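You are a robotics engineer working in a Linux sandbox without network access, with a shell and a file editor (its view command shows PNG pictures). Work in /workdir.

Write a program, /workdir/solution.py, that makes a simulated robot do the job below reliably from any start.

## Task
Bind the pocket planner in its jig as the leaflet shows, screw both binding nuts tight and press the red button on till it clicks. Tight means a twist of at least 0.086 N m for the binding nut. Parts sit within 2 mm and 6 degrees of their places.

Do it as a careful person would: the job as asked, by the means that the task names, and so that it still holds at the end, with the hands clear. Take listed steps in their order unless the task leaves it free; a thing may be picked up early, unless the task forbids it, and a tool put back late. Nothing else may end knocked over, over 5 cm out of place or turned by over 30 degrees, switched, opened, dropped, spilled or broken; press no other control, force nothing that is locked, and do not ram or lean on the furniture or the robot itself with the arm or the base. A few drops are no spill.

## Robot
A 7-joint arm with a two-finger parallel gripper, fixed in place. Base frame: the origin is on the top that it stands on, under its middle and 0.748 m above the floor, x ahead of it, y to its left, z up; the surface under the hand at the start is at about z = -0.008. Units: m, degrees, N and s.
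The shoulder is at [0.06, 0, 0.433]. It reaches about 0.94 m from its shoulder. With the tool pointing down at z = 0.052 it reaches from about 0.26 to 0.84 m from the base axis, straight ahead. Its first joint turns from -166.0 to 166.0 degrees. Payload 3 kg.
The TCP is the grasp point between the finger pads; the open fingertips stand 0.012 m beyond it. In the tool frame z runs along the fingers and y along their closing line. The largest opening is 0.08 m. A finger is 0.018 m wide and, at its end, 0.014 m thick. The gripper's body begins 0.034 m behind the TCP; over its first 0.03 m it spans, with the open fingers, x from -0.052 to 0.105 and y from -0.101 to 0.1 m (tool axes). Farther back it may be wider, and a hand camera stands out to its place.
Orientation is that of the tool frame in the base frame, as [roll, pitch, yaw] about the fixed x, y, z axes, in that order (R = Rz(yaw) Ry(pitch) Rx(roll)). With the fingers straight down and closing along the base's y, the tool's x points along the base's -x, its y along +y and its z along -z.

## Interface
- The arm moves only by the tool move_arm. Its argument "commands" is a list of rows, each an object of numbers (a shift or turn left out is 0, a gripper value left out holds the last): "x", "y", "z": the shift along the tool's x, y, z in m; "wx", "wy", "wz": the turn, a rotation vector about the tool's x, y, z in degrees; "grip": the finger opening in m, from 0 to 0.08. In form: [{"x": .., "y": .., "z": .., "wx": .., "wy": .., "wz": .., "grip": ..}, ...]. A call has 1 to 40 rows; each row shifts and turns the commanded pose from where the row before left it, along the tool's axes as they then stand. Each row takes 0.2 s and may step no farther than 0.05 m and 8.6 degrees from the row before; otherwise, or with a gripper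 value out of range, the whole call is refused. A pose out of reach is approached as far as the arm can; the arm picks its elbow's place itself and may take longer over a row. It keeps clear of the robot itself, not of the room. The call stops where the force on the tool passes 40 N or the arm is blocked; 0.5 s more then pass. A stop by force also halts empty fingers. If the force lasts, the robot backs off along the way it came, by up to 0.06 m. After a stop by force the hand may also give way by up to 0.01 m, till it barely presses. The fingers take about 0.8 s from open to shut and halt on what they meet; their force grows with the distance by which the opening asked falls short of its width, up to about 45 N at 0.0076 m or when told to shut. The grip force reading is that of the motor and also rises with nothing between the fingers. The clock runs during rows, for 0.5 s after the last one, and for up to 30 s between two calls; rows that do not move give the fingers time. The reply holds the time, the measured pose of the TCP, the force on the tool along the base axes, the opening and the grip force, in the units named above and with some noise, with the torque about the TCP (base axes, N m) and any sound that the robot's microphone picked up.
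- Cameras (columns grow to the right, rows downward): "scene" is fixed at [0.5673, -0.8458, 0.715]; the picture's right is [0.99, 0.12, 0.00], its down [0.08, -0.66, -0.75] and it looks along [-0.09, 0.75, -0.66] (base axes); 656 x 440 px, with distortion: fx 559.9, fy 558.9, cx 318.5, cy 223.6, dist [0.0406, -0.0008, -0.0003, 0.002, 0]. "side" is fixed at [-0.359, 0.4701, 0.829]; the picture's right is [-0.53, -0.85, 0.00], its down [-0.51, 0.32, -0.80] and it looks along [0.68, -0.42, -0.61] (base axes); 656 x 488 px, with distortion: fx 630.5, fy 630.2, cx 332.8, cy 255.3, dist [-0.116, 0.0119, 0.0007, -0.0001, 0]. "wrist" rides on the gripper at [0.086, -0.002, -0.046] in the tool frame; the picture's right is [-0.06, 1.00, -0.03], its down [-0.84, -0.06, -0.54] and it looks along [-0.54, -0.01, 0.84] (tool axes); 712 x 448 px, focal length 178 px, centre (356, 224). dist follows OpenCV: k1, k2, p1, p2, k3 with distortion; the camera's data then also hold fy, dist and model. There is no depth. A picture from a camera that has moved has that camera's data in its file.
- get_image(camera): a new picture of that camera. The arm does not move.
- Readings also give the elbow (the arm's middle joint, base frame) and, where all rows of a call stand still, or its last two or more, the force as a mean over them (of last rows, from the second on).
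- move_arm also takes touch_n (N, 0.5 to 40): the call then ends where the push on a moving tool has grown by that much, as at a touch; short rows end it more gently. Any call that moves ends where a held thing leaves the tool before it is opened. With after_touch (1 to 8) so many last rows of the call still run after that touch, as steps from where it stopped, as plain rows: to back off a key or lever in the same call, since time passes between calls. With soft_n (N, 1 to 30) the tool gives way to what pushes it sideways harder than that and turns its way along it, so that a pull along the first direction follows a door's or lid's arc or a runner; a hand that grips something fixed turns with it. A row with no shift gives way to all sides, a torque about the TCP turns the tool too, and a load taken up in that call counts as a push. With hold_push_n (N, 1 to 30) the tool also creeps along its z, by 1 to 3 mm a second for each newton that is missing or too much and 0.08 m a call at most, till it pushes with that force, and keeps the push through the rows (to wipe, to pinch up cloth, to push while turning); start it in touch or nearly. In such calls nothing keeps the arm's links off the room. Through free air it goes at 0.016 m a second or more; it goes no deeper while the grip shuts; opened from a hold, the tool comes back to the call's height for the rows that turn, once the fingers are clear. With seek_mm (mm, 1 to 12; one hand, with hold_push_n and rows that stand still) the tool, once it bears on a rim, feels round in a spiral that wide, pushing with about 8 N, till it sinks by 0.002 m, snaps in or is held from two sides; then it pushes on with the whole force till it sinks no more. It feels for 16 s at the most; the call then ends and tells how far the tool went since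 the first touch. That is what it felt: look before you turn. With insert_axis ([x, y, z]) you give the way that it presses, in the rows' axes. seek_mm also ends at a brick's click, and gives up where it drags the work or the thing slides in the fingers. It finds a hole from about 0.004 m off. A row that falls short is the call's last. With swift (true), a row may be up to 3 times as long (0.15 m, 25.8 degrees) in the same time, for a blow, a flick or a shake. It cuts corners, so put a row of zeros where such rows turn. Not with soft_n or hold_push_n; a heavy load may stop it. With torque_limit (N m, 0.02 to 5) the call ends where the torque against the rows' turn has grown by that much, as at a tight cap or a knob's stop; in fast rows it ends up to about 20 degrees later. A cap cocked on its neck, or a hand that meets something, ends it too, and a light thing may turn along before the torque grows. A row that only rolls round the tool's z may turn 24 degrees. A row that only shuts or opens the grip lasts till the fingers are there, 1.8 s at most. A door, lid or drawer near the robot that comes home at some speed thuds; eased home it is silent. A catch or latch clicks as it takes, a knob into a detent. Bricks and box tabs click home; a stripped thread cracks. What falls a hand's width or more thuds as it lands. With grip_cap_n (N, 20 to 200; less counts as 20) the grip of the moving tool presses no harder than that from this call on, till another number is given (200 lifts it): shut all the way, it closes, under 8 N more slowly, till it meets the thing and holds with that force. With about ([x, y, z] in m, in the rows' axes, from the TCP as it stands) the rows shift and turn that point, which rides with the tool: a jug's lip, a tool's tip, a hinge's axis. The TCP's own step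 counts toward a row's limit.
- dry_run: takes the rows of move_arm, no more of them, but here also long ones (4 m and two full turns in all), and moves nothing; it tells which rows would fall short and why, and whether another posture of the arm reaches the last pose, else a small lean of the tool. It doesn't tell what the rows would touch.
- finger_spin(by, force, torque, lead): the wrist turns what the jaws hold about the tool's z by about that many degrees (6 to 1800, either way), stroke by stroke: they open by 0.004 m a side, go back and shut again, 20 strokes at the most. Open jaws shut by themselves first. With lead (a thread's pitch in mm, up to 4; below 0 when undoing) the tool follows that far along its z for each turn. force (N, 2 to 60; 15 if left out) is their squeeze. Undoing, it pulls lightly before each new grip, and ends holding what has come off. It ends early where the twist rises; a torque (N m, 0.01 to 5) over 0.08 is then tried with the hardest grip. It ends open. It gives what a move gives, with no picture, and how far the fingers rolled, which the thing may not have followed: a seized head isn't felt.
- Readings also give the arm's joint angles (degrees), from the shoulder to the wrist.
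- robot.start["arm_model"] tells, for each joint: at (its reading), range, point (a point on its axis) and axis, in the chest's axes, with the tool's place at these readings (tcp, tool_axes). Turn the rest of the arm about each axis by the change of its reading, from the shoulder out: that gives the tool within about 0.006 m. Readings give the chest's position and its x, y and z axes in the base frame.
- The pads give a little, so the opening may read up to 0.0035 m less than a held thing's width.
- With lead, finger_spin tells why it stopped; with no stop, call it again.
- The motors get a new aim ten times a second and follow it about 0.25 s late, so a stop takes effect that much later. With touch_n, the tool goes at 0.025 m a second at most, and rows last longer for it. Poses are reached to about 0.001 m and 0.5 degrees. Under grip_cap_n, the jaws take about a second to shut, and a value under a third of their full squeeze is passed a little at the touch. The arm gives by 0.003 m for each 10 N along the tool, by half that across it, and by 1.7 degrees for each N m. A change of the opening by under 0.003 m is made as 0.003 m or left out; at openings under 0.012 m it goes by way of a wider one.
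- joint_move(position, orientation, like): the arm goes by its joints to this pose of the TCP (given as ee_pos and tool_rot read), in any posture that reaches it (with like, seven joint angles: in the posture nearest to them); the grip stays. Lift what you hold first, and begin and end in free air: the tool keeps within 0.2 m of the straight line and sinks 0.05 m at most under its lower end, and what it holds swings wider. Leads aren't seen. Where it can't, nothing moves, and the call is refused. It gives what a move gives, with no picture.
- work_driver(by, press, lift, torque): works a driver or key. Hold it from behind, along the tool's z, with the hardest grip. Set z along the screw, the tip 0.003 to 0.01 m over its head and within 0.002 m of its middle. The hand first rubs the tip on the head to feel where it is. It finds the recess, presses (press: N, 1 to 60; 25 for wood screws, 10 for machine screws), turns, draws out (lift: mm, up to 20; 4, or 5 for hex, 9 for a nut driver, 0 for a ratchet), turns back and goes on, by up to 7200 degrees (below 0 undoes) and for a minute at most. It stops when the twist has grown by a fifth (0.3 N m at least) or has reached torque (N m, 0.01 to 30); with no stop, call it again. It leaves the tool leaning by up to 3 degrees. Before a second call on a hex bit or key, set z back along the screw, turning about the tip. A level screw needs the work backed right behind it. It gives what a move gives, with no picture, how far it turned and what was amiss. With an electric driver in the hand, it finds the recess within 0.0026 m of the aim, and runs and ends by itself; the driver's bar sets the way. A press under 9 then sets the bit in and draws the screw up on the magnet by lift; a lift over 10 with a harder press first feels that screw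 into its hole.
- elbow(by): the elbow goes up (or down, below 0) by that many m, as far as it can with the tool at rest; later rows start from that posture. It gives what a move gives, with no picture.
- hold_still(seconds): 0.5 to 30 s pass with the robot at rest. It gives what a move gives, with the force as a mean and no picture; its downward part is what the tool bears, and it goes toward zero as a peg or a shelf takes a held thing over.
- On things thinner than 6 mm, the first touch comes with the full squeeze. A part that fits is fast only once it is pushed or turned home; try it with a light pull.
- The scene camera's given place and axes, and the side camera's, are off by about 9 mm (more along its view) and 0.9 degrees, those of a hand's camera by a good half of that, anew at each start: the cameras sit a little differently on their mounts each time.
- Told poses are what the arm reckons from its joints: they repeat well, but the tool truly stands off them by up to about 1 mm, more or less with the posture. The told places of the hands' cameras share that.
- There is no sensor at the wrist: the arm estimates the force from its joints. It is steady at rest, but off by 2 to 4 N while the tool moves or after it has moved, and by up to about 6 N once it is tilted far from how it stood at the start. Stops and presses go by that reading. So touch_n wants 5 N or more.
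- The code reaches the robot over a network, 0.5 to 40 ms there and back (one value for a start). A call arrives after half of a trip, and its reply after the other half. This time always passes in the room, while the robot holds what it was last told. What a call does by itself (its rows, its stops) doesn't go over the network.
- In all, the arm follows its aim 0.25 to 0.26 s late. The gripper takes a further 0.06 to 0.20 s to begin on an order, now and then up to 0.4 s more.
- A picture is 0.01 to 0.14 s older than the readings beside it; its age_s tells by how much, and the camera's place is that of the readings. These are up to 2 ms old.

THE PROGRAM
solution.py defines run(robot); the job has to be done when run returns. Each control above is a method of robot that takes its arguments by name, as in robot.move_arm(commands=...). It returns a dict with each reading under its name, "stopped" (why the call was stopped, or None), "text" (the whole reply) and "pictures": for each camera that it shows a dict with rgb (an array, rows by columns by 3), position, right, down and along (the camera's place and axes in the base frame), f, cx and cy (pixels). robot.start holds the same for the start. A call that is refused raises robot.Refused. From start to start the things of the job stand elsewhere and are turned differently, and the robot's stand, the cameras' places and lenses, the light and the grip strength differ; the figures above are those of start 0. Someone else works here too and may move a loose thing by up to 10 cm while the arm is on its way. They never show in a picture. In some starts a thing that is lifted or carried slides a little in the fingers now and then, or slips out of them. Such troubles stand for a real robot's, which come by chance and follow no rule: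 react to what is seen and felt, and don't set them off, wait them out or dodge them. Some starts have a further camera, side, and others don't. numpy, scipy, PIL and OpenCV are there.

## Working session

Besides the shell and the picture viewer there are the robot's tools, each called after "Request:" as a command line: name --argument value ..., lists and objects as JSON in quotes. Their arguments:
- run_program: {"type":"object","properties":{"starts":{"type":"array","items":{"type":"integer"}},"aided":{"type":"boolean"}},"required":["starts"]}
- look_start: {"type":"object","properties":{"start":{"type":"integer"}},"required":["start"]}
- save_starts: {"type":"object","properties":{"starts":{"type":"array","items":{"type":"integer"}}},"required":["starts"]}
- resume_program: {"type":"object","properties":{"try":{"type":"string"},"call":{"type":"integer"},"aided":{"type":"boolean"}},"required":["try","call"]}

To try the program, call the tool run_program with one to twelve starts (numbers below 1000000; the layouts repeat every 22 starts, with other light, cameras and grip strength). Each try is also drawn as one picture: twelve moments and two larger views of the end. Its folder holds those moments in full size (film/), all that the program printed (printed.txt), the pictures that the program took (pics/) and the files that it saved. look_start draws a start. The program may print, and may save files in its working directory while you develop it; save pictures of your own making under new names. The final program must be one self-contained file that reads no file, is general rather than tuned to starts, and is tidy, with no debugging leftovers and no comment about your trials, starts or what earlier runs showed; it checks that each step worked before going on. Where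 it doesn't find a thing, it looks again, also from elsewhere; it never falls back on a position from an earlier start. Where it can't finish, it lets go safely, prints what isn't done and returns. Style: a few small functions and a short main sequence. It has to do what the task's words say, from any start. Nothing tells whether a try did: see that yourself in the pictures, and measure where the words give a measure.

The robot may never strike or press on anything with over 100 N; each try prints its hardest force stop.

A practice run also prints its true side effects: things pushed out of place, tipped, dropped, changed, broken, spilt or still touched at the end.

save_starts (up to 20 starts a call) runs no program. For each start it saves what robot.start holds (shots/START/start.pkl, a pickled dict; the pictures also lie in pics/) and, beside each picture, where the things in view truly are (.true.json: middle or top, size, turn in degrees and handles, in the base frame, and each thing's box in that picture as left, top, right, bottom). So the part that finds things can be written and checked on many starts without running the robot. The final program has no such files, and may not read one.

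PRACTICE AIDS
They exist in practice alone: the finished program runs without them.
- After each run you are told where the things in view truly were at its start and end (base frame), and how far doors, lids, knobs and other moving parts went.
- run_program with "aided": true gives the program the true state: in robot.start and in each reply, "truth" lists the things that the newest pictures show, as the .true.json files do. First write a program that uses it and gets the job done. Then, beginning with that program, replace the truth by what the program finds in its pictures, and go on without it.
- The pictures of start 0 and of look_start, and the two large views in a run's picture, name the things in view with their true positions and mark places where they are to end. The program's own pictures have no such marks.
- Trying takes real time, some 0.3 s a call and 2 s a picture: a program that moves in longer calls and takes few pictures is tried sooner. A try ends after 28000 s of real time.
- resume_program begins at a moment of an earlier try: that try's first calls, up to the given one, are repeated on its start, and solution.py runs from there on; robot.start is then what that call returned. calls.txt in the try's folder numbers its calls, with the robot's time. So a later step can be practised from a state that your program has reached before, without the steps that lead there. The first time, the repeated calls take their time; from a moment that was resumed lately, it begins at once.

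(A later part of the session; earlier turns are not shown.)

Request:
run_program --starts '[0,4,6,9,13,19,20,17]' --aided true

```text
start 0: the program ran to its end; ended at 67 s after 57 calls; force stops 0; side effects: none; picture: runs/005_start0/film.png
truly, at the start (base frame, m): binding jig middle [0.551, -0.026, 0.008], turned 133.0 degrees; back cover middle [0.308, -0.072, 0.025], turned 53.0 degrees; page block middle [0.742, -0.358, 0.011], turned 9.0 degrees; pink divider middle [0.805, -0.227, 0.009], turned 124.0 degrees; page block middle [0.387, 0.143, 0.011], turned -52.0 degrees; purple divider middle [0.721, -0.189, 0.009], turned 145.0 degrees; page block middle [0.457, 0.074, 0.011], turned -54.0 degrees; green divider middle [0.646, -0.144, 0.009], turned 151.0 degrees; page block middle [0.32, 0.198, 0.011], turned -53.0 degrees; yellow divider middle [0.654, -0.32, 0.009], turned 175.0 degrees; page block middle [0.214, 0.089, 0.011], turned -51.0 degrees; orange divider middle [0.573, -0.269, 0.009], turned 143.0 degrees; front cover middle [0.282, 0.034, 0.012], turned 122.0 degrees; binding nut middle [0.403, -0.189, 0.005], turned 105.0 degrees; binding nut middle [0.479, -0.206, 0.005], turned 70.0 degrees; cover button middle [0.435, -0.199, 0.004], turned 132.0 degrees
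truly, at the end (base frame, m): binding jig middle [0.551, -0.026, 0.008], turned 133.0 degrees; back cover middle [0.308, -0.072, 0.025], turned 53.0 degrees; page block middle [0.742, -0.358, 0.011], turned 9.0 degrees; pink divider middle [0.805, -0.227, 0.009], turned 124.0 degrees; page block middle [0.387, 0.143, 0.011], turned -52.0 degrees; purple divider middle [0.721, -0.189, 0.009], turned 145.0 degrees; page block middle [0.457, 0.074, 0.011], turned -54.0 degrees; green divider middle [0.646, -0.144, 0.009], turned 151.0 degrees; page block middle [0.32, 0.198, 0.011], turned -53.0 degrees; yellow divider middle [0.654, -0.32, 0.009], turned 175.0 degrees; page block middle [0.214, 0.089, 0.011], turned -51.0 degrees; orange divider middle [0.573, -0.269, 0.009], turned 143.0 degrees; front cover middle [0.282, 0.034, 0.012], turned 122.0 degrees; binding nut middle [0.403, -0.189, 0.005], turned 105.0 degrees; binding nut middle [0.479, -0.206, 0.005], turned 70.0 degrees; cover button middle [0.435, -0.199, 0.004], turned 132.0 degrees
[ 0.3  0.1 -0.4] [ 0.1 -0.2  0.1] None F [0.8, -1.6, 0.2] op 0.08 0.0 t 9.7
[30.8, 9.0, -23.5, 144.7, -14.4, 48.3, -24.3]
go8 [-0.  -0.3 -0.4] [-0.  -0.2  0.1] None F [0.5, 1.1, -0.5] op 0.08 0.1 t 12.3
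[8.8, 40.7, -26.6, 98.1, -4.3, 58.4, -54.3]
go5 [-0.3 -0.3 -0.1] [ 0.  -0.2  0.2] None F [-0.1, 0.6, -0.4] op 0.08 0.1 t 14.2
[24.8, 18.1, -26.9, 132.9, -12.2, 49.3, -35.5]
go4 [ 0.2 -0.7 -0.5] [ 0.   0.1 -0.1] None F [0.2, -0.1, 1.1] op 0.08 0.1 t 16.0
[6.2, 31.9, -6.8, 134.8, 14.9, 14.1, -57.2]
jm [ 0.2 -0.2 -0.4] [-0.2 -0.   0.1] None F [1.3, -1.6, -0.5] op 0.08 0.1 t 20.4
[7.8, 32.0, -7.9, 134.8, 17.4, 13.9, 98.5]
 hold [ 0.3 -0.2 -0.2] [-0.2 -0.   0. ] None F [1.3, -1.5, -0.7] op 0.08 0.1 t 21.4
[7.8, 32.0, -7.9, 134.8, 17.4, 13.9, 98.4]
jm [ 0.2  0.  -0.1] [-0.1 -0.2 -0. ] None F [2.0, -1.3, 1.4] op 0.08 0.1 t 24.2
[5.7, 31.8, -6.3, 135.0, 14.3, 13.6, 10.6]
 hold [ 0.2  0.  -0.1] [-0.1 -0.2  0.1] None F [2.1, -1.2, 1.2] op 0.08 0.0 t 25.2
[5.7, 31.8, -6.3, 135.0, 14.3, 13.6, 10.7]
jm [ 0.3 -0.2 -0.2] [0.1 0.  0. ] None F [0.8, -0.9, 1.7] op 0.08 0.0 t 28.1
[5.5, 31.8, -6.3, 135.0, 13.8, 13.7, -79.0]
 hold [ 0.3 -0.2 -0.2] [0.1 0.  0.1] None F [0.5, -1.0, 1.7] op 0.08 0.1 t 29.1
[5.5, 31.8, -6.3, 135.0, 13.8, 13.7, -78.9]
jm [0.1 0.  0. ] [ 0.1  0.1 -0.2] None F [0.7, -1.8, 0.5] op 0.08 0.1 t 31.9
[3.1, 31.6, -4.4, 135.2, 10.4, 13.5, -166.8]
 hold [0. 0. 0.] [ 0.1 -0.  -0.1] None F [0.8, -1.8, 0.4] op 0.08 0.1 t 33.0
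[3.1, 31.6, -4.4, 135.2, 10.4, 13.5, -166.7]
go2 [-0.4 -0.2  0.2] [ 0.1  0.1 -0.1] None F [0.4, -1.6, 1.6] op 0.08 0.1 t 37.6
go2 [-0.3  0.1  0. ] [-0.1 -0.2 -0.1] None F [0.6, -1.3, -0.7] op 0.08 0.1 t 39.7
  zigzag [-0.3  0.   0.1] [-0.1 -0.2 -0.1] None F [1.9, 0.3, -1.4] op 0.08 0.1 t 42.0
   down [-0.6 -0.1 -2.2]
   down [-0.4  0.  -4.7]
   down [-0.1 -0.1 -6.1]
go2 [-0.4 -0.1  0.4] [ 0.1 -0.  -0.1] None F [0.3, 0.6, -0.9] op 0.08 0.0 t 46.6
  spiral [-0.4  0.3  0.1] [0.2 0.  0.1] None F [-0.1, -1.1, 0.7] op 0.08 0.0 t 50.6
   down [-0.5  0.4 -2. ]
   down [-0.7  0.3 -4.2]
   down [-0.6  0.3 -6.3]
go2 [-0.6  0.2 -0.1] [ 0.2 -0.  -0. ] None F [1.6, -0.3, 0.0] op 0.08 0.1 t 55.0
   integ [-0.6  0.3 -0.1]
   integ [ 0.5 -0.7 -0.2]
   integ [0.5 0.5 0. ]
   integ [-0.5  0.3 -0.2]
   integ [-0.4 -0.7  0.9]
   down [-0.5 -0.7 -1.5]
   down [ 0.1 -0.4 -3.3]
   down [ 0.2 -0.5 -6. ]
go9 [-0.5  0.5 -0.1] [ 0.1 -0.1 -0.1] None F [1.9, -0.9, 0.7] op 0.08 0.1 t 64.5
go5 [-1.1  0.2  0. ] [-0.1  0.2  0. ] None F [0.0, -1.6, -0.1] op 0.08 0.0 t 67.2

start 4: the program ran to its end; ended at 69 s after 57 calls; force stops 0; side effects: none; picture: runs/005_start4/film.png
truly, at the start (base frame, m): binding jig middle [0.451, 0.393, 0.008], turned 5.0 degrees; back cover middle [0.328, 0.251, 0.028], turned -84.0 degrees; page block middle [0.125, 0.4, 0.008], turned 16.0 degrees; pink divider middle [0.602, 0.411, 0.007], turned -180.0 degrees; page block middle [0.14, 0.271, 0.008], turned 6.0 degrees; purple divider middle [0.624, 0.266, 0.007], turned -9.0 degrees; page block middle [0.298, 0.417, 0.008], turned 12.0 degrees; green divider middle [0.704, 0.284, 0.007], turned -6.0 degrees; page block middle [0.789, 0.299, 0.008], turned 8.0 degrees; yellow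 divider middle [0.773, 0.431, 0.007], turned -176.0 degrees; page block middle [0.226, 0.274, 0.008], turned -175.0 degrees; orange divider middle [0.691, 0.421, 0.007], turned -167.0 degrees; front cover middle [0.213, 0.406, 0.009], turned -2.0 degrees; binding nut middle [0.422, 0.23, 0.004], turned -16.0 degrees; binding nut middle [0.551, 0.246, -0.004], turned 129.0 degrees; cover button middle [0.495, 0.213, 0.003], turned -151.0 degrees
truly, at the end (base frame, m): binding jig middle [0.451, 0.393, 0.008], turned 5.0 degrees; back cover middle [0.328, 0.251, 0.028], turned -84.0 degrees; page block middle [0.125, 0.4, 0.008], turned 16.0 degrees; pink divider middle [0.602, 0.411, 0.007], turned -180.0 degrees; page block middle [0.14, 0.271, 0.008], turned 6.0 degrees; purple divider middle [0.624, 0.266, 0.007], turned -9.0 degrees; page block middle [0.298, 0.417, 0.008], turned 12.0 degrees; green divider middle [0.704, 0.284, 0.007], turned -6.0 degrees; page block middle [0.789, 0.299, 0.008], turned 8.0 degrees; yellow divider middle [0.773, 0.431, 0.007], turned -176.0 degrees; page block middle [0.226, 0.274, 0.008], turned -175.0 degrees; orange divider middle [0.691, 0.421, 0.007], turned -167.0 degrees; front cover middle [0.213, 0.406, 0.009], turned -2.0 degrees; binding nut middle [0.422, 0.23, 0.004], turned -16.0 degrees; binding nut middle [0.551, 0.246, -0.004], turned 129.0 degrees; cover button middle [0.495, 0.213, 0.003], turned -151.0 degrees
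.4 0.7] [-0.  -0.2  0.3] None F [-0.3, 0.3, 2.5] op 0.08 0.1 t 11.1
[48.4, 15.3, 5.0, 133.6, -22.2, 52.5, -24.3]
go8 [-0.2 -0.4  0.2] [-0.1 -0.2  0.3] None F [0.3, 1.1, 0.0] op 0.08 0.0 t 13.7
[36.6, 49.3, -0.3, 76.1, -22.2, 69.6, -47.8]
go5 [-0.6  0.   0.6] [ 0.  -0.1 -0.1] None F [0.6, 1.3, 0.5] op 0.08 0.0 t 15.7
[44.2, 24.1, 1.9, 119.5, -23.6, 55.7, -32.3]
go4 [0.1 0.5 0.9] [ 0.   0.1 -0.1] None F [-0.1, 0.4, 1.0] op 0.08 0.0 t 17.4
[34.5, 37.3, 9.0, 122.4, -15.2, 21.4, -39.2]
jm [-0.5  0.2 -0.2] [-0.1 -0.2  0.2] None F [-1.4, 1.0, 0.6] op 0.08 0.1 t 21.4
[36.1, 37.3, 7.6, 122.6, -13.6, 20.8, 99.3]
 hold [-0.4  0.1 -0.3] [-0.1 -0.2  0.1] None F [-1.2, 1.0, 0.7] op 0.08 0.0 t 22.4
[36.1, 37.3, 7.6, 122.6, -13.6, 20.8, 99.2]
jm [-0.3  0.  -0.3] [ 0.1  0.1 -0.2] None F [0.2, 2.9, 1.1] op 0.08 0.1 t 25.2
[34.2, 37.5, 9.2, 122.3, -15.9, 21.3, 10.4]
 hold [-0.3  0.1 -0.3] [ 0.1  0.1 -0.1] None F [0.1, 2.9, 1.1] op 0.08 0.1 t 26.3
[34.2, 37.5, 9.2, 122.3, -15.8, 21.3, 10.5]
jm [-0.3 -0.2 -0.4] [-0.1  0.1  0.1] None F [-1.3, 0.9, 0.2] op 0.08 0.0 t 29.1
[32.5, 37.7, 10.7, 122.2, -18.2, 21.7, -77.7]
 hold [-0.2 -0.2 -0.3] [-0.1  0.1  0.2] None F [-1.3, 0.8, 0.2] op 0.08 0.1 t 30.1
[32.5, 37.7, 10.7, 122.2, -18.2, 21.7, -77.6]
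jm [ 0.2 -0.3 -0.4] [0.1 0.  0.1] None F [-0.4, 2.9, 0.8] op 0.08 0.1 t 33.0
[35.6, 37.4, 8.0, 122.5, -13.4, 20.9, -171.2]
 hold [ 0.1 -0.3 -0.4] [0.1 0.  0.1] None F [-0.5, 2.8, 0.8] op 0.08 0.1 t 34.1
[35.6, 37.4, 8.0, 122.5, -13.4, 20.9, -171.2]
go2 [-0.1  0.1 -0.1] [ 0.   0.1 -0.1] None F [-0.4, 0.5, 0.8] op 0.08 0.1 t 39.2
go2 [ 0.2 -0.3  0.1] [-0.1  0.1  0. ] None F [0.2, 1.0, 0.4] op 0.08 0.1 t 41.3
  zigzag [-0.5  0.1 -0.1] [-0.1  0.1 -0.1] None F [-1.1, 0.6, -0.3] op 0.08 0.1 t 43.7
   down [-0.5  0.  -2.2]
   down [-0.5  0.  -4.3]
   down [-0.5  0.2 -6.4]
go2 [-0.1  0.  -0.2] [-0.1  0.1  0.1] None F [0.3, 0.9, 1.4] op 0.08 0.0 t 48.1
  spiral [-0.9  0.1 -0.4] [-0.1  0.2 -0.2] None F [0.3, 1.4, -0.3] op 0.08 0.0 t 52.0
   down [-0.2  0.4 -2. ]
   down [-0.4  0.5 -4. ]
   down [-0.4  0.4 -6.3]
go2 [-0.5  0.2 -0.6] [-0.   0.1  0.1] None F [0.9, 1.8, -0.3] op 0.08 0.2 t 56.5
   integ [-0.7  0.3  0.6]
   integ [ 0.7 -0.1  0.5]
   integ [ 0.6 -0.2 -0.7]
   integ [-0.7  0.5  0.4]
   integ [-0.4 -0.6  0.2]
   down [ 0.  -0.3 -2.2]
   down [-0.2 -0.5 -4.5]
   down [-0.1 -0.4 -6.6]
go9 [-0.5 -0.2  0.2] [0.1 0.1 0.1] None F [-0.2, 1.5, 0.2] op 0.08 0.1 t 66.0
go5 [-1.2 -0.4 -0.1] [-0.2  0.  -0.1] None F [-0.8, -0.5, 1.3] op 0.08 0.1 t 68.7

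start 6: the program ran to its end; ended at 69 s after 57 calls; force stops 1, the hardest at 242 N; side effects: none; picture: runs/005_start6/film.png
truly, at the start (base frame, m): binding jig middle [0.263, 0.355, 0.009], turned -89.0 degrees; back cover middle [0.171, 0.498, 0.03], turned -156.0 degrees; page block middle [0.286, 0.695, 0.012], turned 115.0 degrees; pink divider middle [0.345, 0.114, 0.011], turned -79.0 degrees; page block middle [0.213, 0.018, 0.012], turned -100.0 degrees; purple divider middle [0.192, 0.191, 0.011], turned -91.0 degrees; page block middle [0.307, 0.52, 0.012], turned -82.0 degrees; green divider middle [0.203, 0.108, 0.011], turned 82.0 degrees; page block middle [0.142, 0.678, 0.012], turned -96.0 degrees; yellow divider middle [0.355, 0.024, 0.011], turned -88.0 degrees; page block middle [0.149, 0.591, 0.012], turned -73.0 degrees; orange divider middle [0.332, 0.209, 0.011], turned -90.0 degrees; front cover middle [0.291, 0.611, 0.013], turned -79.0 degrees; binding nut middle [0.107, 0.378, 0.007], turned -114.0 degrees; binding nut middle [0.127, 0.293, 0.007], turned 173.0 degrees; cover button middle [0.107, 0.341, 0.006], turned -158.0 degrees
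truly, at the end (base frame, m): binding jig middle [0.263, 0.355, 0.009], turned -89.0 degrees; back cover middle [0.171, 0.498, 0.03], turned -156.0 degrees; page block middle [0.286, 0.695, 0.012], turned 115.0 degrees; pink divider middle [0.345, 0.114, 0.011], turned -79.0 degrees; page block middle [0.213, 0.018, 0.012], turned -100.0 degrees; purple divider middle [0.192, 0.191, 0.011], turned -91.0 degrees; page block middle [0.307, 0.52, 0.012], turned -82.0 degrees; green divider middle [0.203, 0.108, 0.011], turned 82.0 degrees; page block middle [0.142, 0.678, 0.012], turned -96.0 degrees; yellow divider middle [0.355, 0.024, 0.011], turned -88.0 degrees; page block middle [0.149, 0.591, 0.012], turned -73.0 degrees; orange divider middle [0.332, 0.209, 0.011], turned -90.0 degrees; front cover middle [0.291, 0.611, 0.013], turned -79.0 degrees; binding nut middle [0.107, 0.378, 0.007], turned -114.0 degrees; binding nut middle [0.127, 0.293, 0.007], turned 173.0 degrees; cover button middle [0.107, 0.341, 0.006], turned -158.0 degrees
 F [0.3, 0.0, 2.8] op 0.0801 0.1 t 10.9
[28.5, -6.9, 33.2, 163.6, 35.7, 43.5, 23.0]
go8 [-74.9  15.8   1.6] [ 2.6 -0.1 -5.7] None F [2.6, -1.1, 1.1] op 0.0801 0.1 t 13.4
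[47.4, 31.7, 31.2, 115.4, 10.1, 46.5, 61.0]
go5 [-53.8  17.3   0.5] [ 2.5 -0.1 -5.7] None F [0.7, -0.8, 2.5] op 0.0801 0.1 t 15.4
[30.7, 6.3, 37.4, 150.1, 28.0, 40.7, 37.2]
go4 [-54.2  22.6   1.2] [-0.1  0.  -5.9] None F [-0.8, -2.1, 1.2] op 0.0801 0.1 t 17.2
[63.6, 25.1, 2.2, 150.7, -11.8, 4.1, 70.5]
jm [-0.1  0.1  0.1] [-0.1  0.1  0.1] None F [0.9, -2.7, 1.7] op 0.0801 0.1 t 18.5
[57.4, 25.5, 1.3, 150.3, -6.5, 4.1, 93.7]
 hold [0.1 0.3 0.2] [-0.1  0.1 -0.1] None F [1.3, -2.5, 2.0] op 0.0801 0.1 t 19.5
[57.5, 25.5, 1.2, 150.3, -6.6, 4.1, 93.5]
jm [ 0.2  0.  -0.2] [-0.   0.  -0.1] None F [1.1, -1.4, 1.8] op 0.0801 0.1 t 22.3
[55.6, 25.6, 2.0, 150.1, -11.4, 4.5, 7.3]
 hold [ 0.2 -0.1 -0.2] [ 0. -0.  0.] None F [1.0, -1.7, 1.8] op 0.0801 0.0 t 23.4
[55.6, 25.6, 2.0, 150.1, -11.4, 4.5, 7.3]
jm [ 0.2  0.3 -0.1] [-0.2 -0.   0. ] None F [1.4, -2.5, 1.3] op 0.0801 0.1 t 26.2
[55.0, 25.6, 2.5, 149.9, -12.4, 4.8, -82.0]
 hold [ 0.2  0.4 -0.1] [-0.2 -0.   0.1] None F [1.3, -2.3, 1.5] op 0.0801 0.2 t 27.2
[55.0, 25.6, 2.5, 149.9, -12.3, 4.8, -81.9]
jm [-0.2  0.4  0.2] [ 0.1 -0.2  0.1] None F [0.9, -0.6, 0.7] op 0.0801 0.0 t 30.2
[56.5, 25.5, 1.8, 150.1, -8.8, 4.7, -174.5]
 hold [-0.2  0.4  0.2] [ 0.1 -0.2  0.2] None F [1.0, -0.6, 0.6] op 0.0801 0.1 t 31.2
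[56.5, 25.5, 1.8, 150.1, -8.8, 4.7, -174.4]
go2 [-0.2 -0.1 -0.3] [-0.1 -0.1  0.1] None F [0.6, -1.6, 1.6] op 0.0801 0.0 t 39.0
go2 [ 0.2 -0.3  0.2] [-0.1 -0.1 -0.2] None F [0.8, -1.1, 0.1] op 0.0801 0.0 t 41.1
  zigzag [-0.1  0.2 -0.3] [-0.1 -0.   0.1] None F [-1.0, -2.3, 1.4] op 0.0801 0.0 t 43.4
   down [-0.4 -0.1 -2.2]
   down [-0.2  0.2 -4.4]
   down [-0.2  0.  -6.4]
go2 [ 0.1 -0.5 -0.3] [-0. -0.  0.] None F [0.8, 0.0, 2.9] op 0.0801 0.2 t 48.0
  spiral [-0.5  0.8 -0.5] [-0.1  0.  -0.1] None F [1.8, -2.0, 0.8] op 0.0801 0.1 t 52.0
   down [-0.5  0.8 -2.3]
   down [-0.5  0.9 -4.4]
   down [-0.7  0.6 -6.7]
go2 [-0.4  0.4  0. ] [-0. -0.  0.] None F [0.8, -3.5, 1.8] op 0.0801 0.1 t 56.5
   integ [-0.4  0.5  0.1]
   integ [0.5 0.  0. ]
   integ [-0.3 -0.7 -0.1]
   integ [ 0.5 -0.1  0. ]
   integ [-0.3  0.8 -0.2]
   down [-0.5  0.4 -2.8]
   down [-0.4  0.5 -4.2]
   down [-0.5  0.4 -6.2]
go11 [-0.5  0.5  0.5] [-0.1 -0.3  0.2] None F [0.9, -1.4, 0.3] op 0.0801 0.0 t 66.5
go5 [-0.7  0.4  0.3] [-0.   0.  -0.2] None F [1.2, -1.5, 1.0] op 0.0801 0.1 t 69.2

start 9: the program ran to its end; ended at 68 s after 57 calls; force stops 0; side effects: none; picture: runs/005_start9/film.png
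truly, at the start (base frame, m): binding jig middle [0.362, 0.383, 0.012], turned 16.0 degrees; back cover middle [0.201, 0.297, 0.032], turned -147.0 degrees; page block middle [0.019, 0.421, 0.015], turned 15.0 degrees; pink divider middle [0.661, 0.475, 0.013], turned -154.0 degrees; page block middle [0.106, 0.425, 0.015], turned 5.0 degrees; purple divider middle [0.517, 0.302, 0.013], turned -164.0 degrees; page block middle [0.187, 0.434, 0.015], turned -167.0 degrees; green divider middle [0.49, 0.44, 0.013], turned -171.0 degrees; page block middle [0.025, 0.283, 0.015], turned -157.0 degrees; yellow divider middle [0.573, 0.453, 0.013], turned -160.0 degrees; page block middle [0.688, 0.34, 0.015], turned 162.0 degrees; orange divider middle [0.609, 0.312, 0.013], turned 160.0 degrees; front cover middle [0.116, 0.289, 0.016], turned 19.0 degrees; binding nut middle [0.33, 0.243, 0.01], turned -111.0 degrees; binding nut middle [0.408, 0.241, 0.01], turned -118.0 degrees; cover button middle [0.361, 0.233, 0.009], turned 73.0 degrees
truly, at the end (base frame, m): binding jig middle [0.362, 0.383, 0.012], turned 16.0 degrees; back cover middle [0.201, 0.297, 0.032], turned -147.0 degrees; page block middle [0.019, 0.421, 0.015], turned 15.0 degrees; pink divider middle [0.661, 0.475, 0.013], turned -154.0 degrees; page block middle [0.106, 0.425, 0.015], turned 5.0 degrees; purple divider middle [0.517, 0.302, 0.013], turned -164.0 degrees; page block middle [0.187, 0.434, 0.015], turned -167.0 degrees; green divider middle [0.49, 0.44, 0.013], turned -171.0 degrees; page block middle [0.025, 0.283, 0.015], turned -157.0 degrees; yellow divider middle [0.573, 0.453, 0.013], turned -160.0 degrees; page block middle [0.688, 0.34, 0.015], turned 162.0 degrees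; orange divider middle [0.609, 0.312, 0.013], turned 160.0 degrees; front cover middle [0.116, 0.289, 0.016], turned 19.0 degrees; binding nut middle [0.33, 0.243, 0.01], turned -111.0 degrees; binding nut middle [0.408, 0.241, 0.01], turned -118.0 degrees; cover button middle [0.361, 0.233, 0.009], turned 73.0 degrees
0.7] [-0.1 -0.2  0.1] None F [-2.2, -0.7, 2.1] op 0.08 0.0 t 11.7
[47.2, 5.9, 12.8, 147.6, -25.7, 47.7, -24.8]
go8 [ 0.6 -1.  -0.6] [-0.2 -0.2  0.2] None F [-2.2, 1.9, 0.7] op 0.08 0.0 t 14.2
[40.4, 38.3, 2.7, 95.4, -27.2, 61.3, -46.7]
go5 [ 0.4 -0.4 -0.5] [-0.2 -0.2  0.2] None F [0.2, 0.9, 0.8] op 0.08 0.0 t 16.2
[44.7, 15.3, 7.4, 133.5, -28.6, 50.5, -31.6]
go4 [ 0.1 -0.1  0.1] [0.1 0.1 0.1] None F [-2.9, -1.4, 1.8] op 0.08 0.0 t 17.9
[38.0, 31.2, 10.1, 135.6, -21.5, 14.6, -38.3]
jm [-0.1 -0.1 -0.1] [-0.2 -0.1 -0.1] None F [-1.0, -0.9, 0.7] op 0.08 0.0 t 21.8
[39.3, 31.0, 9.1, 135.8, -20.0, 14.1, 98.8]
 hold [-0.3  0.2 -0.1] [-0.1 -0.1 -0.1] None F [-1.3, -0.4, 0.6] op 0.08 0.0 t 22.8
[39.4, 31.1, 9.1, 135.7, -19.9, 14.2, 98.8]
jm [ 0.  -0.2 -0.5] [-0.1  0.1  0. ] None F [-0.8, -0.2, 1.1] op 0.08 0.2 t 25.6
[37.4, 31.4, 10.7, 135.4, -21.9, 14.9, 10.1]
 hold [ 0.  -0.1 -0.5] [-0.1  0.1  0.1] None F [-0.8, -0.2, 1.1] op 0.08 0.0 t 26.6
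[37.4, 31.4, 10.7, 135.4, -21.9, 14.8, 10.2]
jm [-0.2  0.3  0. ] [-0.1  0.  -0.2] None F [-0.9, -1.0, 1.2] op 0.08 0.1 t 29.4
[35.6, 31.5, 12.1, 135.2, -24.9, 15.3, -77.8]
 hold [-0.1  0.3  0. ] [-0.1  0.  -0.1] None F [-0.9, -1.0, 1.2] op 0.08 0.1 t 30.4
[35.6, 31.5, 12.1, 135.2, -24.9, 15.3, -77.7]
jm [0.2 0.  0. ] [-0.  0. -0.] None F [-2.3, 0.9, 1.6] op 0.08 0.1 t 33.2
[34.8, 31.6, 12.7, 135.2, -25.9, 15.3, -166.9]
 hold [0.2 0.  0. ] [-0.  -0.   0.1] None F [-2.3, 0.9, 1.7] op 0.08 0.1 t 34.2
[34.8, 31.6, 12.7, 135.2, -25.9, 15.3, -166.8]
go2 [-0.1  0.2  0.1] [0.  0.1 0. ] None F [0.1, -0.3, 1.7] op 0.08 0.1 t 39.3
go2 [-0.3  0.   0.1] [ 0.1  0.1 -0.1] None F [-1.2, 2.3, 2.1] op 0.08 0.1 t 41.3
  zigzag [-0.5  0.2 -0.3] [0.1 0.1 0.1] None F [0.5, 0.0, 1.5] op 0.08 0.1 t 43.6
   down [-0.3  0.  -2.1]
   down [-0.3  0.3 -4.4]
   down [-0.4  0.3 -6.4]
go2 [-0.4  0.1  0.3] [ 0.   0.2 -0. ] None F [0.1, -0.2, -0.2] op 0.08 0.0 t 47.9
  spiral [-0.8  0.2 -0.2] [0.1 0.2 0.2] None F [-0.9, -0.3, 2.1] op 0.08 0.1 t 51.9
   down [-0.7  0.2 -1.7]
   down [-0.7  0.2 -4.1]
   down [-0.8  0.1 -6.1]
go2 [-0.8  0.4  0. ] [-0.1 -0.2 -0.1] None F [-0.7, -0.2, 1.2] op 0.08 0.0 t 56.2
   integ [0.5 0.1 0.1]
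   integ [-0.3 -0.6  0. ]
   integ [0.1 0.7 0. ]
   integ [ 0.5 -0.2 -0.4]
   integ [-0.5 -0.5 -0.2]
   down [-0.4 -0.7 -2. ]
   down [-0.4 -0.5 -3.4]
   down [-0.3 -0.4 -5.9]
go9 [-0.6  0.5 -0.1] [-0.1 -0.2 -0.3] None F [-2.7, -0.8, 2.3] op 0.08 0.0 t 65.4
go6 [-0.7  0.4  0.2] [ 0.3 -0.  -0.2] None F [-0.8, 0.5, 0.7] op 0.08 0.0 t 68.2

start 13: the program ran to its end; ended at 68 s after 57 calls; force stops 0; side effects: none; picture: runs/005_start13/film.png
truly, at the start (base frame, m): binding jig middle [0.523, 0.24, 0.006], turned -4.0 degrees; back cover middle [0.363, 0.123, 0.026], turned -178.0 degrees; page block middle [0.823, 0.101, 0.008], turned -166.0 degrees; pink divider middle [0.744, 0.235, 0.007], turned 165.0 degrees; page block middle [0.261, 0.304, 0.008], turned -4.0 degrees; purple divider middle [0.651, 0.1, 0.007], turned -2.0 degrees; page block middle [0.35, 0.298, 0.008], turned 173.0 degrees; green divider middle [0.652, 0.228, 0.007], turned -172.0 degrees; page block middle [0.172, 0.173, 0.008], turned -10.0 degrees; yellow divider middle [0.827, 0.233, 0.007], turned -2.0 degrees; page block middle [0.26, 0.171, 0.008], turned 178.0 degrees; orange divider middle [0.734, 0.094, 0.007], turned -169.0 degrees; front cover middle [0.175, 0.307, 0.009], turned -178.0 degrees; binding nut middle [0.445, 0.083, 0.004], turned 105.0 degrees; binding nut middle [0.512, 0.084, 0.004], turned 175.0 degrees; cover button middle [0.555, 0.098, 0.003], turned 119.0 degrees
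truly, at the end (base frame, m): binding jig middle [0.523, 0.24, 0.006], turned -4.0 degrees; back cover middle [0.363, 0.123, 0.026], turned -178.0 degrees; page block middle [0.823, 0.101, 0.008], turned -166.0 degrees; pink divider middle [0.744, 0.235, 0.007], turned 165.0 degrees; page block middle [0.261, 0.304, 0.008], turned -4.0 degrees; purple divider middle [0.651, 0.1, 0.007], turned -2.0 degrees; page block middle [0.35, 0.298, 0.008], turned 173.0 degrees; green divider middle [0.652, 0.228, 0.007], turned -172.0 degrees; page block middle [0.172, 0.173, 0.008], turned -10.0 degrees; yellow divider middle [0.827, 0.233, 0.007], turned -2.0 degrees; page block middle [0.26, 0.171, 0.008], turned 178.0 degrees; orange divider middle [0.734, 0.094, 0.007], turned -169.0 degrees; front cover middle [0.175, 0.307, 0.009], turned -178.0 degrees; binding nut middle [0.445, 0.083, 0.004], turned 105.0 degrees; binding nut middle [0.512, 0.084, 0.004], turned 175.0 degrees; cover button middle [0.555, 0.098, 0.003], turned 119.0 degrees
0.2, -1.0] op 0.0799 0.1 t 10.0
[45.6, 10.1, -10.9, 143.1, -24.6, 45.8, -31.1]
go8 [-0.  -0.5 -0.1] [ 0.1 -0.1  0.1] None F [-0.2, 0.8, -1.6] op 0.0799 0.1 t 12.6
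[31.0, 46.0, -13.9, 84.8, -14.4, 61.3, -57.3]
go5 [-0.3 -0.2  0.3] [ 0.2 -0.1  0.1] None F [0.1, -0.8, -1.1] op 0.0799 0.0 t 14.6
[43.0, 20.4, -15.1, 127.9, -21.4, 47.9, -41.1]
go4 [-0.3  0.   0.5] [ 0.1  0.3 -0. ] None F [0.2, 1.9, -1.4] op 0.0799 0.1 t 16.3
[27.5, 34.1, -0.1, 129.4, -0.7, 16.5, -57.9]
jm [ 0.3 -0.6 -0.2] [ 0.  -0.1  0.1] None F [1.0, -0.4, -0.8] op 0.0799 0.1 t 20.7
[29.1, 34.2, -1.4, 129.4, 2.6, 16.4, 97.4]
 hold [ 0.3 -0.5 -0.2] [ 0.  -0.1  0. ] None F [0.8, -0.3, -0.8] op 0.0799 0.1 t 21.7
[29.1, 34.2, -1.4, 129.4, 2.6, 16.4, 97.4]
jm [0.  0.3 0.1] [ 0.3  0.1 -0.2] None F [-0.5, 1.4, 1.0] op 0.0799 0.1 t 24.6
[26.3, 34.2, 0.8, 129.3, -2.6, 16.7, 11.2]
 hold [0.  0.4 0.1] [ 0.3  0.1 -0.1] None F [-0.5, 1.2, 1.1] op 0.0799 0.0 t 25.6
[26.3, 34.2, 0.9, 129.3, -2.6, 16.7, 11.3]
jm [-0.2  0.6 -0.3] [-0.1  0.  -0. ] None F [0.8, 0.1, 0.5] op 0.0799 0.0 t 28.4
[25.8, 34.3, 1.3, 129.3, -2.4, 16.6, -78.9]
 hold [-0.2  0.6 -0.3] [-0.1  0.  -0. ] None F [0.7, 0.4, 0.7] op 0.0799 0.0 t 29.5
[25.8, 34.3, 1.3, 129.3, -2.4, 16.6, -78.9]
jm [ 0.   0.  -0.4] [ 0.1 -0.2 -0.2] None F [0.8, -0.9, -0.3] op 0.0799 0.1 t 32.4
[26.0, 34.3, 1.1, 129.3, -1.8, 16.6, -169.7]
 hold [ 0.  -0.1 -0.4] [ 0.1 -0.2 -0.1] None F [0.9, -0.9, -0.4] op 0.0799 0.1 t 33.4
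[26.0, 34.3, 1.1, 129.3, -1.8, 16.6, -169.6]
go2 [-0.2 -0.1  0. ] [-0.1  0.  -0.2] None F [0.3, -0.2, 0.0] op 0.0799 0.0 t 38.0
go2 [ 0.1 -0.1  0.2] [ 0.   0.1 -0.1] None F [0.6, 0.3, 0.3] op 0.0799 0.0 t 40.1
  zigzag [-0.3  0.2 -0.3] [-0.   0.1  0.2] None F [-0.3, 0.1, 0.1] op 0.0799 0.1 t 42.5
   down [-0.7  0.2 -2.7]
   down [-0.7  0.5 -4.1]
   down [-0.4  0.5 -6. ]
go2 [-0.9  0.2  0.4] [ 0.2  0.  -0. ] None F [0.3, 0.4, -1.0] op 0.0799 0.0 t 46.9
  spiral [-0.3  0.1 -0.5] [ 0.2 -0.  -0.2] None F [0.5, 0.4, -0.1] op 0.0799 0.2 t 50.8
   down [-0.4 -0.1 -2.2]
   down [-0.1  0.1 -3.7]
   down [-0.3  0.2 -6.1]
go2 [-1.2  0.3  0. ] [ 0.2  0.1 -0.2] None F [0.0, -0.9, 0.3] op 0.0799 0.0 t 55.2
   integ [0.3 0.  0.1]
   integ [0.3 0.  0.1]
   integ [0.3 0.  0.1]
   integ [0.3 0.  0.1]
   integ [-0.7 -0.7 -0.9]
   down [-0.6 -0.4 -2.7]
   down [-0.8 -0.4 -4.5]
   down [-0.4 -0.4 -6.1]
go10 [-0.9  0.5 -0.1] [ 0.   0.1 -0.1] None F [0.0, -0.1, -1.2] op 0.0799 0.1 t 64.9
go5 [-0.8  0.4  0. ] [ 0.1 -0.1 -0. ] None F [1.3, -1.1, 0.3] op 0.0799 0.1 t 67.6

start 19: the program ran to its end; ended at 71 s after 57 calls; force stops 0; side effects: none; picture: runs/005_start19/film.png
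truly, at the start (base frame, m): binding jig middle [0.387, 0.378, 0.014], turned -7.0 degrees; back cover middle [0.238, 0.275, 0.034], turned 178.0 degrees; page block middle [0.725, 0.261, 0.015], turned 32.0 degrees; pink divider middle [0.545, 0.251, 0.014], turned 10.0 degrees; page block middle [0.153, 0.407, 0.015], turned 5.0 degrees; purple divider middle [0.639, 0.397, 0.014], turned 149.0 degrees; page block middle [0.245, 0.409, 0.015], turned -168.0 degrees; green divider middle [0.548, 0.399, 0.014], turned 169.0 degrees; page block middle [0.071, 0.262, 0.015], turned -8.0 degrees; yellow divider middle [0.63, 0.256, 0.014], turned 15.0 degrees; page block middle [0.16, 0.266, 0.015], turned 174.0 degrees; orange divider middle [0.721, 0.395, 0.014], turned 156.0 degrees; front cover middle [0.066, 0.4, 0.017], turned -7.0 degrees; binding nut middle [0.367, 0.237, 0.011], turned -16.0 degrees; binding nut middle [0.455, 0.2, 0.006], turned -3.0 degrees; cover button middle [0.401, 0.248, 0.01], turned -2.0 degrees
truly, at the end (base frame, m): binding jig middle [0.387, 0.378, 0.014], turned -7.0 degrees; back cover middle [0.238, 0.275, 0.034], turned 178.0 degrees; page block middle [0.725, 0.261, 0.015], turned 32.0 degrees; pink divider middle [0.545, 0.251, 0.014], turned 10.0 degrees; page block middle [0.153, 0.407, 0.015], turned 5.0 degrees; purple divider middle [0.639, 0.397, 0.014], turned 149.0 degrees; page block middle [0.245, 0.409, 0.015], turned -168.0 degrees; green divider middle [0.548, 0.399, 0.014], turned 169.0 degrees; page block middle [0.071, 0.262, 0.015], turned -8.0 degrees; yellow divider middle [0.63, 0.256, 0.014], turned 15.0 degrees; page block middle [0.16, 0.266, 0.015], turned 174.0 degrees; orange divider middle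 [0.721, 0.395, 0.014], turned 156.0 degrees; front cover middle [0.066, 0.4, 0.017], turned -7.0 degrees; binding nut middle [0.367, 0.237, 0.011], turned -16.0 degrees; binding nut middle [0.455, 0.2, 0.006], turned -3.0 degrees; cover button middle [0.401, 0.248, 0.01], turned -2.0 degrees
.6] [-0.1 -0.3 -0.1] None F [-1.2, 0.4, -1.1] op 0.08 0.0 t 13.9
[85.1, 11.9, -24.4, 139.0, -5.6, 53.3, -18.7]
go8 [ 0.4  0.4 -0.1] [-0.1 -0.3 -0.1] None F [-1.8, 1.2, 0.7] op 0.08 0.0 t 16.4
[60.8, 38.6, -29.3, 101.1, -0.6, 61.0, -48.2]
go5 [-0.   0.3 -0.4] [-0.1  0.  -0.1] None F [1.3, -0.9, 2.3] op 0.08 0.1 t 18.4
[77.6, 19.1, -27.6, 130.0, -5.8, 54.3, -29.1]
go4 [-0.1 -0.1  0.5] [ 0.1  0.1 -0.1] None F [-2.6, -0.4, 0.5] op 0.08 0.1 t 20.2
[62.1, 31.7, -10.0, 133.6, 18.9, 16.0, -47.7]
jm [ 0.2  0.  -0.4] [ 0.  -0.1  0.1] None F [-0.6, -1.4, -0.1] op 0.08 0.1 t 24.4
[62.6, 31.9, -10.4, 133.4, 19.7, 16.1, 99.6]
 hold [ 0.2  0.  -0.3] [-0.  -0.1  0. ] None F [-0.6, -1.4, -0.1] op 0.08 0.0 t 25.4
[62.6, 31.9, -10.4, 133.4, 19.7, 16.1, 99.5]
jm [ 0.1  0.6 -0.3] [ 0.1 -0.  -0. ] None F [0.0, 0.6, 2.4] op 0.08 0.1 t 28.3
[62.1, 31.9, -9.9, 133.4, 18.8, 16.0, 10.2]
 hold [ 0.   0.5 -0.4] [0.1 0.  0.1] None F [0.1, 0.6, 2.4] op 0.08 0.2 t 29.3
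[62.1, 31.9, -9.9, 133.4, 18.8, 16.0, 10.3]
jm [0.3 0.  0. ] [-0.1 -0.1 -0. ] None F [-0.1, 1.5, 1.7] op 0.08 0.1 t 32.2
[61.7, 31.8, -9.7, 133.4, 19.0, 16.0, -80.2]
 hold [0.3 0.  0. ] [-0.1 -0.   0.1] None F [-0.2, 1.5, 1.7] op 0.08 0.0 t 33.2
[61.7, 31.8, -9.7, 133.4, 19.1, 16.0, -80.1]
jm [0.3 0.3 0. ] [-0.1  0.  -0. ] None F [-0.7, 0.6, -1.2] op 0.08 0.1 t 36.0
[58.8, 31.5, -7.3, 133.7, 14.3, 15.5, -166.6]
 hold [0.3 0.3 0. ] [-0.1 -0.   0.1] None F [-0.7, 0.5, -1.4] op 0.08 0.0 t 37.0
[58.8, 31.5, -7.4, 133.7, 14.3, 15.5, -166.5]
go2 [-0.1  0.1  0.1] [-0.1  0.1  0. ] None F [-0.9, -1.3, 1.4] op 0.08 0.1 t 41.9
go2 [ 0.2 -0.1  0.4] [ 0.1 -0.  -0.2] None F [-1.2, 1.8, 1.8] op 0.08 0.0 t 44.0
  zigzag [-0.1 -0.3  0.2] [ 0.  0. -0.] None F [0.6, 1.3, 2.3] op 0.08 0.1 t 46.3
   down [-0.1 -0.3 -1.7]
   down [-0.2 -0.4 -4. ]
   down [ 0.1 -0.4 -6.3]
go2 [-0.5  0.2  0.3] [-0.   0.1  0.1] None F [0.0, 0.8, 1.3] op 0.08 0.0 t 50.8
  spiral [ 0.2  0.3 -0.1] [ 0.   0.1 -0.2] None F [0.2, -1.3, 0.6] op 0.08 0.0 t 54.7
   down [ 0.1  0.1 -1.8]
   down [ 0.3  0.2 -4. ]
   down [ 0.1  0.1 -6.6]
go2 [ 0.1 -0.2  0.3] [-0.  -0.1 -0.3] None F [-0.3, 1.4, 0.2] op 0.08 0.0 t 59.2
   integ [ 0.1  0.  -0.6]
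   integ [0.  0.1 0.5]
   integ [ 0.2 -0.1 -0.8]
   integ [-0.2 -0.3  0.3]
   integ [-0.1 -0.3  0.3]
   down [ 0.  -0.1 -2.1]
   down [-0.8  0.4 -3.9]
   down [-0.5  0.3 -5.9]
go6 [-0.2  0.2 -0.5] [0.2 0.2 0.1] None F [-1.7, 1.0, -0.5] op 0.08 0.0 t 68.2
go5 [-0.3 -0.4 -0.1] [-0.   0.2  0.1] None F [-0.4, -0.8, -0.1] op 0.08 0.0 t 70.8

start 20: the program ran to its end; ended at 71 s after 57 calls; force stops 0; side effects: none; picture: runs/005_start20/film.png
truly, at the start (base frame, m): binding jig middle [0.323, 0.322, 0.016], turned -88.0 degrees; back cover middle [0.14, 0.463, 0.029], turned -47.0 degrees; page block middle [0.306, 0.695, 0.017], turned 114.0 degrees; pink divider middle [0.406, -0.002, 0.016], turned 119.0 degrees; page block middle [0.317, 0.612, 0.017], turned 120.0 degrees; purple divider middle [0.249, 0.037, 0.016], turned -69.0 degrees; page block middle [0.33, 0.523, 0.017], turned 106.0 degrees; green divider middle [0.219, 0.114, 0.016], turned -73.0 degrees; page block middle [0.272, -0.046, 0.017], turned -56.0 degrees; yellow divider middle [0.355, 0.158, 0.016], turned 87.0 degrees; page block middle [0.189, 0.592, 0.017], turned -63.0 degrees; orange divider middle [0.38, 0.073, 0.016], turned -64.0 degrees; front cover middle [0.175, 0.683, 0.018], turned -77.0 degrees; binding nut middle [0.16, 0.346, 0.014], turned 46.0 degrees; binding nut middle [0.164, 0.23, 0.014], turned -134.0 degrees; cover button middle [0.172, 0.268, 0.013], turned 12.0 degrees
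truly, at the end (base frame, m): binding jig middle [0.323, 0.322, 0.016], turned -88.0 degrees; back cover middle [0.14, 0.463, 0.029], turned -47.0 degrees; page block middle [0.306, 0.695, 0.017], turned 114.0 degrees; pink divider middle [0.406, -0.002, 0.016], turned 119.0 degrees; page block middle [0.317, 0.612, 0.017], turned 120.0 degrees; purple divider middle [0.249, 0.037, 0.016], turned -69.0 degrees; page block middle [0.33, 0.523, 0.017], turned 106.0 degrees; green divider middle [0.219, 0.114, 0.016], turned -73.0 degrees; page block middle [0.272, -0.046, 0.017], turned -56.0 degrees; yellow divider middle [0.355, 0.158, 0.016], turned 87.0 degrees; page block middle [0.189, 0.592, 0.017], turned -63.0 degrees; orange divider middle [0.38, 0.073, 0.016], turned -64.0 degrees; front cover middle [0.175, 0.683, 0.018], turned -77.0 degrees; binding nut middle [0.16, 0.346, 0.014], turned 46.0 degrees; binding nut middle [0.164, 0.23, 0.014], turned -134.0 degrees; cover button middle [0.172, 0.268, 0.013], turned 12.0 degrees
.1 t 9.6
go5 [ 0.4 -0.4  0.5] [ 0.  -0.1 -0. ] None F [-2.5, 0.8, -0.5] op 0.08 0.1 t 12.3
[29.2, -3.5, 10.5, 158.7, 21.4, 47.1, 19.8]
go8 [0.7 0.3 0.6] [ 0.  -0.1 -0. ] None F [-2.2, -1.4, -0.1] op 0.08 0.0 t 14.9
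[47.0, 27.4, 16.6, 115.4, 17.9, 52.2, 48.0]
go5 [ 0.5 -0.4  0.9] [-0.  0. -0.] None F [-0.8, -0.6, -0.5] op 0.08 0.1 t 16.9
[35.7, 5.6, 14.4, 147.1, 23.5, 47.0, 29.2]
go4 [0.8 0.3 0.7] [-0.1  0.2  0. ] None F [0.1, 0.1, -0.2] op 0.08 0.1 t 18.6
[50.7, 24.4, 0.1, 149.5, 1.3, 6.3, 47.6]
jm [0.1 0.4 0.3] [ 0.1 -0.1 -0.1] None F [-0.9, 0.8, -0.2] op 0.08 0.1 t 20.6
[52.2, 24.4, -0.8, 149.5, 2.3, 6.2, 99.4]
 hold [0.1 0.4 0.3] [-0.  -0.1 -0.2] None F [-0.7, 0.7, -0.2] op 0.08 0.1 t 21.6
[52.1, 24.4, -0.8, 149.5, 2.3, 6.1, 99.3]
jm [0.3 0.3 0.1] [-0.1  0.1  0. ] None F [-1.4, 0.6, -0.1] op 0.08 0.0 t 24.5
[49.8, 24.5, 0.6, 149.5, -0.9, 6.2, 11.7]
 hold [0.2 0.4 0.1] [-0.1  0.1  0.1] None F [-1.5, 0.7, -0.1] op 0.08 0.0 t 25.5
[49.9, 24.5, 0.6, 149.5, -0.9, 6.2, 11.8]
jm [-0.2  0.3 -0.2] [ 0.1 -0.  -0.1] None F [-0.6, 0.5, 0.0] op 0.08 0.0 t 28.4
[50.5, 24.5, 0.1, 149.6, -1.0, 5.9, -78.2]
 hold [-0.2  0.3 -0.2] [ 0.1 -0.  -0. ] None F [-0.5, 0.5, 0.1] op 0.08 0.0 t 29.4
[50.5, 24.5, 0.1, 149.6, -0.9, 5.8, -78.1]
jm [-0.1  0.6 -0.5] [-0.1 -0.1 -0.1] None F [-0.2, -0.3, -0.4] op 0.08 0.0 t 32.3
[51.8, 24.6, -0.6, 149.5, 1.6, 6.0, -170.0]
 hold [ 0.   0.6 -0.5] [-0.1  0.  -0. ] None F [-0.2, -0.3, -0.5] op 0.08 0.0 t 33.3
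[51.8, 24.6, -0.5, 149.5, 1.7, 6.0, -170.0]
go2 [ 0.4 -0.1 -0.1] [ 0.2 -0.1 -0.2] None F [0.0, -1.2, 0.0] op 0.08 0.0 t 40.6
go2 [-0.3  0.   0.1] [ 0.1 -0.1  0. ] None F [0.4, -0.9, -0.7] op 0.08 0.1 t 42.7
  zigzag [-0.2  0.2 -0.2] [ 0.1 -0.1 -0.2] None F [0.1, -1.4, -0.4] op 0.08 0.0 t 45.0
   down [-0.3  0.1 -1.8]
   down [-0.1  0.2 -3.8]
   down [-0.1  0.1 -5.8]
go2 [ 0.1  0.3 -0.5] [0.2 0.1 0.1] None F [-0.8, 0.3, 0.6] op 0.08 0.1 t 49.5
  spiral [-0.1  0.5 -0.3] [ 0.2  0.1 -0.2] None F [0.3, 0.3, 1.7] op 0.08 0.0 t 53.5
   down [-0.1  0.3 -2.3]
   down [-0.1  0.6 -3.8]
   down [-0.1  0.5 -6. ]
go2 [-0.4  0.7 -0.2] [ 0.1 -0.   0. ] None F [-0.7, -0.5, -1.3] op 0.08 0.0 t 58.0
   integ [-0.2  0.8 -0.1]
   integ [ 0.2 -1.  -0.3]
   integ [0.  0.6 0.9]
   integ [ 0.7 -0.2 -0.4]
   integ [-0.8  0.  -0.3]
   down [-0.9 -0.4 -2.3]
   down [-0.6 -0.1 -3.8]
   down [-0.7 -0.1 -6. ]
go9 [-0.4  0.7  0.2] [0.1 0.  0. ] None F [0.1, -1.0, 0.9] op 0.08 0.0 t 67.5
go6 [-0.8  0.2 -0.1] [ 0.   0.1 -0. ] None F [-1.4, -0.6, -0.7] op 0.08 0.1 t 70.5

start 17: the program ran to its end; ended at 68 s after 57 calls; force stops 0; side effects: none; picture: runs/005_start17/film.png
truly, at the start (base frame, m): binding jig middle [0.538, -0.05, 0.01], turned -59.0 degrees; back cover middle [0.314, -0.061, 0.027], turned 156.0 degrees; page block middle [0.323, 0.211, 0.012], turned 130.0 degrees; pink divider middle [0.535, -0.26, 0.011], turned 121.0 degrees; page block middle [0.397, 0.153, 0.012], turned 151.0 degrees; purple divider middle [0.777, -0.27, 0.011], turned -40.0 degrees; page block middle [0.456, 0.083, 0.012], turned -53.0 degrees; green divider middle [0.634, -0.15, 0.011], turned 138.0 degrees; page block middle [0.678, -0.377, 0.012], turned -46.0 degrees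; yellow divider middle [0.709, -0.209, 0.011], turned 149.0 degrees; page block middle [0.288, 0.041, 0.012], turned -56.0 degrees; orange divider middle [0.603, -0.324, 0.011], turned -73.0 degrees; front cover middle [0.226, 0.107, 0.014], turned 123.0 degrees; binding nut middle [0.412, -0.074, 0.007], turned -14.0 degrees; binding nut middle [0.465, -0.179, 0.007], turned 86.0 degrees; cover button middle [0.418, -0.199, -0.002], turned -37.0 degrees
truly, at the end (base frame, m): binding jig middle [0.538, -0.05, 0.01], turned -59.0 degrees; back cover middle [0.314, -0.061, 0.027], turned 156.0 degrees; page block middle [0.323, 0.211, 0.012], turned 130.0 degrees; pink divider middle [0.535, -0.26, 0.011], turned 121.0 degrees; page block middle [0.397, 0.153, 0.012], turned 151.0 degrees; purple divider middle [0.777, -0.27, 0.011], turned -40.0 degrees; page block middle [0.456, 0.083, 0.012], turned -53.0 degrees; green divider middle [0.634, -0.15, 0.011], turned 138.0 degrees; page block middle [0.678, -0.377, 0.012], turned -46.0 degrees; yellow divider middle [0.709, -0.209, 0.011], turned 149.0 degrees; page block middle [0.288, 0.041, 0.012], turned -56.0 degrees; orange divider middle [0.603, -0.324, 0.011], turned -73.0 degrees; front cover middle [0.226, 0.107, 0.014], turned 123.0 degrees; binding nut middle [0.412, -0.074, 0.007], turned -14.0 degrees; binding nut middle [0.465, -0.179, 0.007], turned 86.0 degrees; cover button middle [0.418, -0.199, -0.002], turned -37.0 degrees
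 9.7, 26.3, 142.9, -18.8, 53.0, -11.1]
go8 [ 0.1 -0.5 -0. ] [ 0.1  0.2 -0. ] None F [0.8, 1.8, 0.3] op 0.0799 0.0 t 13.7
[-32.2, 34.3, 14.2, 103.1, -30.4, 64.2, -31.8]
go5 [-0.3 -0.6  0.4] [ 0.1  0.2 -0. ] None F [0.8, 0.2, 0.3] op 0.0799 0.0 t 15.6
[-27.9, 16.3, 22.5, 133.1, -25.4, 55.6, -17.2]
go4 [-0.2 -0.3  0.2] [-0.2  0.2  0. ] None F [-0.7, -1.1, -0.2] op 0.0799 0.0 t 17.3
[-28.0, 32.2, 16.5, 135.6, -33.3, 16.0, -12.6]
jm [ 0.5 -0.2  0.1] [-0.2  0.1  0.2] None F [1.0, -0.5, 0.3] op 0.0799 0.1 t 20.6
[-24.5, 31.7, 13.6, 136.2, -28.9, 14.5, 97.0]
 hold [ 0.5 -0.2  0.1] [-0.2  0.1  0.1] None F [1.0, -0.5, 0.4] op 0.0799 0.1 t 21.6
[-24.6, 31.7, 13.6, 136.1, -28.9, 14.5, 96.9]
jm [ 0.1 -0.2  0. ] [-0.1  0.1  0. ] None F [-0.1, 0.4, 0.4] op 0.0799 0.1 t 24.4
[-28.5, 32.3, 16.8, 135.6, -33.9, 16.0, 10.4]
 hold [ 0.1 -0.2  0. ] [-0.1  0.1  0.1] None F [-0.1, 0.4, 0.5] op 0.0799 0.1 t 25.4
[-28.4, 32.3, 16.8, 135.6, -33.9, 16.0, 10.5]
jm [-0.3 -0.2  0.2] [ 0.  -0.  -0.2] None F [0.4, -0.6, -1.3] op 0.0799 0.1 t 28.2
[-28.0, 32.2, 16.4, 135.7, -33.8, 15.7, -79.8]
 hold [-0.2 -0.2  0.2] [ 0.  -0.  -0.1] None F [0.4, -0.7, -1.4] op 0.0799 0.1 t 29.3
[-27.9, 32.2, 16.4, 135.7, -33.7, 15.8, -79.7]
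jm [ 0.  -0.2  0.4] [ 0.   0.2 -0.1] None F [0.6, -1.0, -0.8] op 0.0799 0.0 t 32.1
[-29.6, 32.5, 17.7, 135.5, -36.0, 16.0, -168.1]
 hold [ 0.  -0.2  0.4] [0.  0.2 0. ] None F [0.6, -1.0, -0.9] op 0.0799 0.1 t 33.1
[-29.6, 32.5, 17.7, 135.5, -36.0, 16.0, -168.0]
go2 [-0.   0.1  0.1] [ 0.  -0.  -0.1] None F [-0.2, -0.7, -0.8] op 0.0799 0.0 t 38.8
go2 [0.1 0.2 0.7] [ 0.1 -0.  -0.1] None F [1.6, 0.2, -0.9] op 0.0799 0.1 t 40.8
  zigzag [-0.5 -0.1 -0.4] [-0.   0.  -0.2] None F [1.0, -1.0, 0.4] op 0.0799 0.0 t 43.1
   down [-0.4 -0.1 -1.9]
   down [-0.3  0.  -4.1]
   down [-0.5  0.1 -6.3]
go2 [-0.2  0.3  0. ] [ 0.   0.2 -0.1] None F [0.8, -0.4, 0.7] op 0.0799 0.0 t 47.5
  spiral [-0.3 -0.2 -0.5] [ 0.   0.2 -0.1] None F [0.9, 0.1, 0.2] op 0.0799 0.0 t 51.4
   down [-0.7  0.5 -2.1]
   down [-0.7  0.6 -4.3]
   down [-0.4  0.6 -5.8]
go2 [-0.3  0.7  0.4] [ 0.2 -0.2  0. ] None F [0.8, -0.6, -0.6] op 0.0799 0.0 t 55.8
   integ [-0.1 -0.3 -0.7]
   integ [-0.1 -0.4  0.4]
   integ [-0.1 -0.4  0.3]
   integ [-0.3  0.8 -0.7]
   integ [ 0.2 -0.2  0.5]
   down [ 0.  -0.1 -1.9]
   down [-0.1 -0.1 -4. ]
   down [ 0.1 -0.5 -5.3]
go8 [-0.7  0.1  0.2] [-0.1 -0.3  0.1] None F [-0.3, -0.2, 0.5] op 0.0799 0.0 t 65.0
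go5 [-0.9  0.4  0.3] [-0.1 -0.1 -0.1] None F [0.3, 0.9, 0.6] op 0.0799 0.0 t 67.8
```

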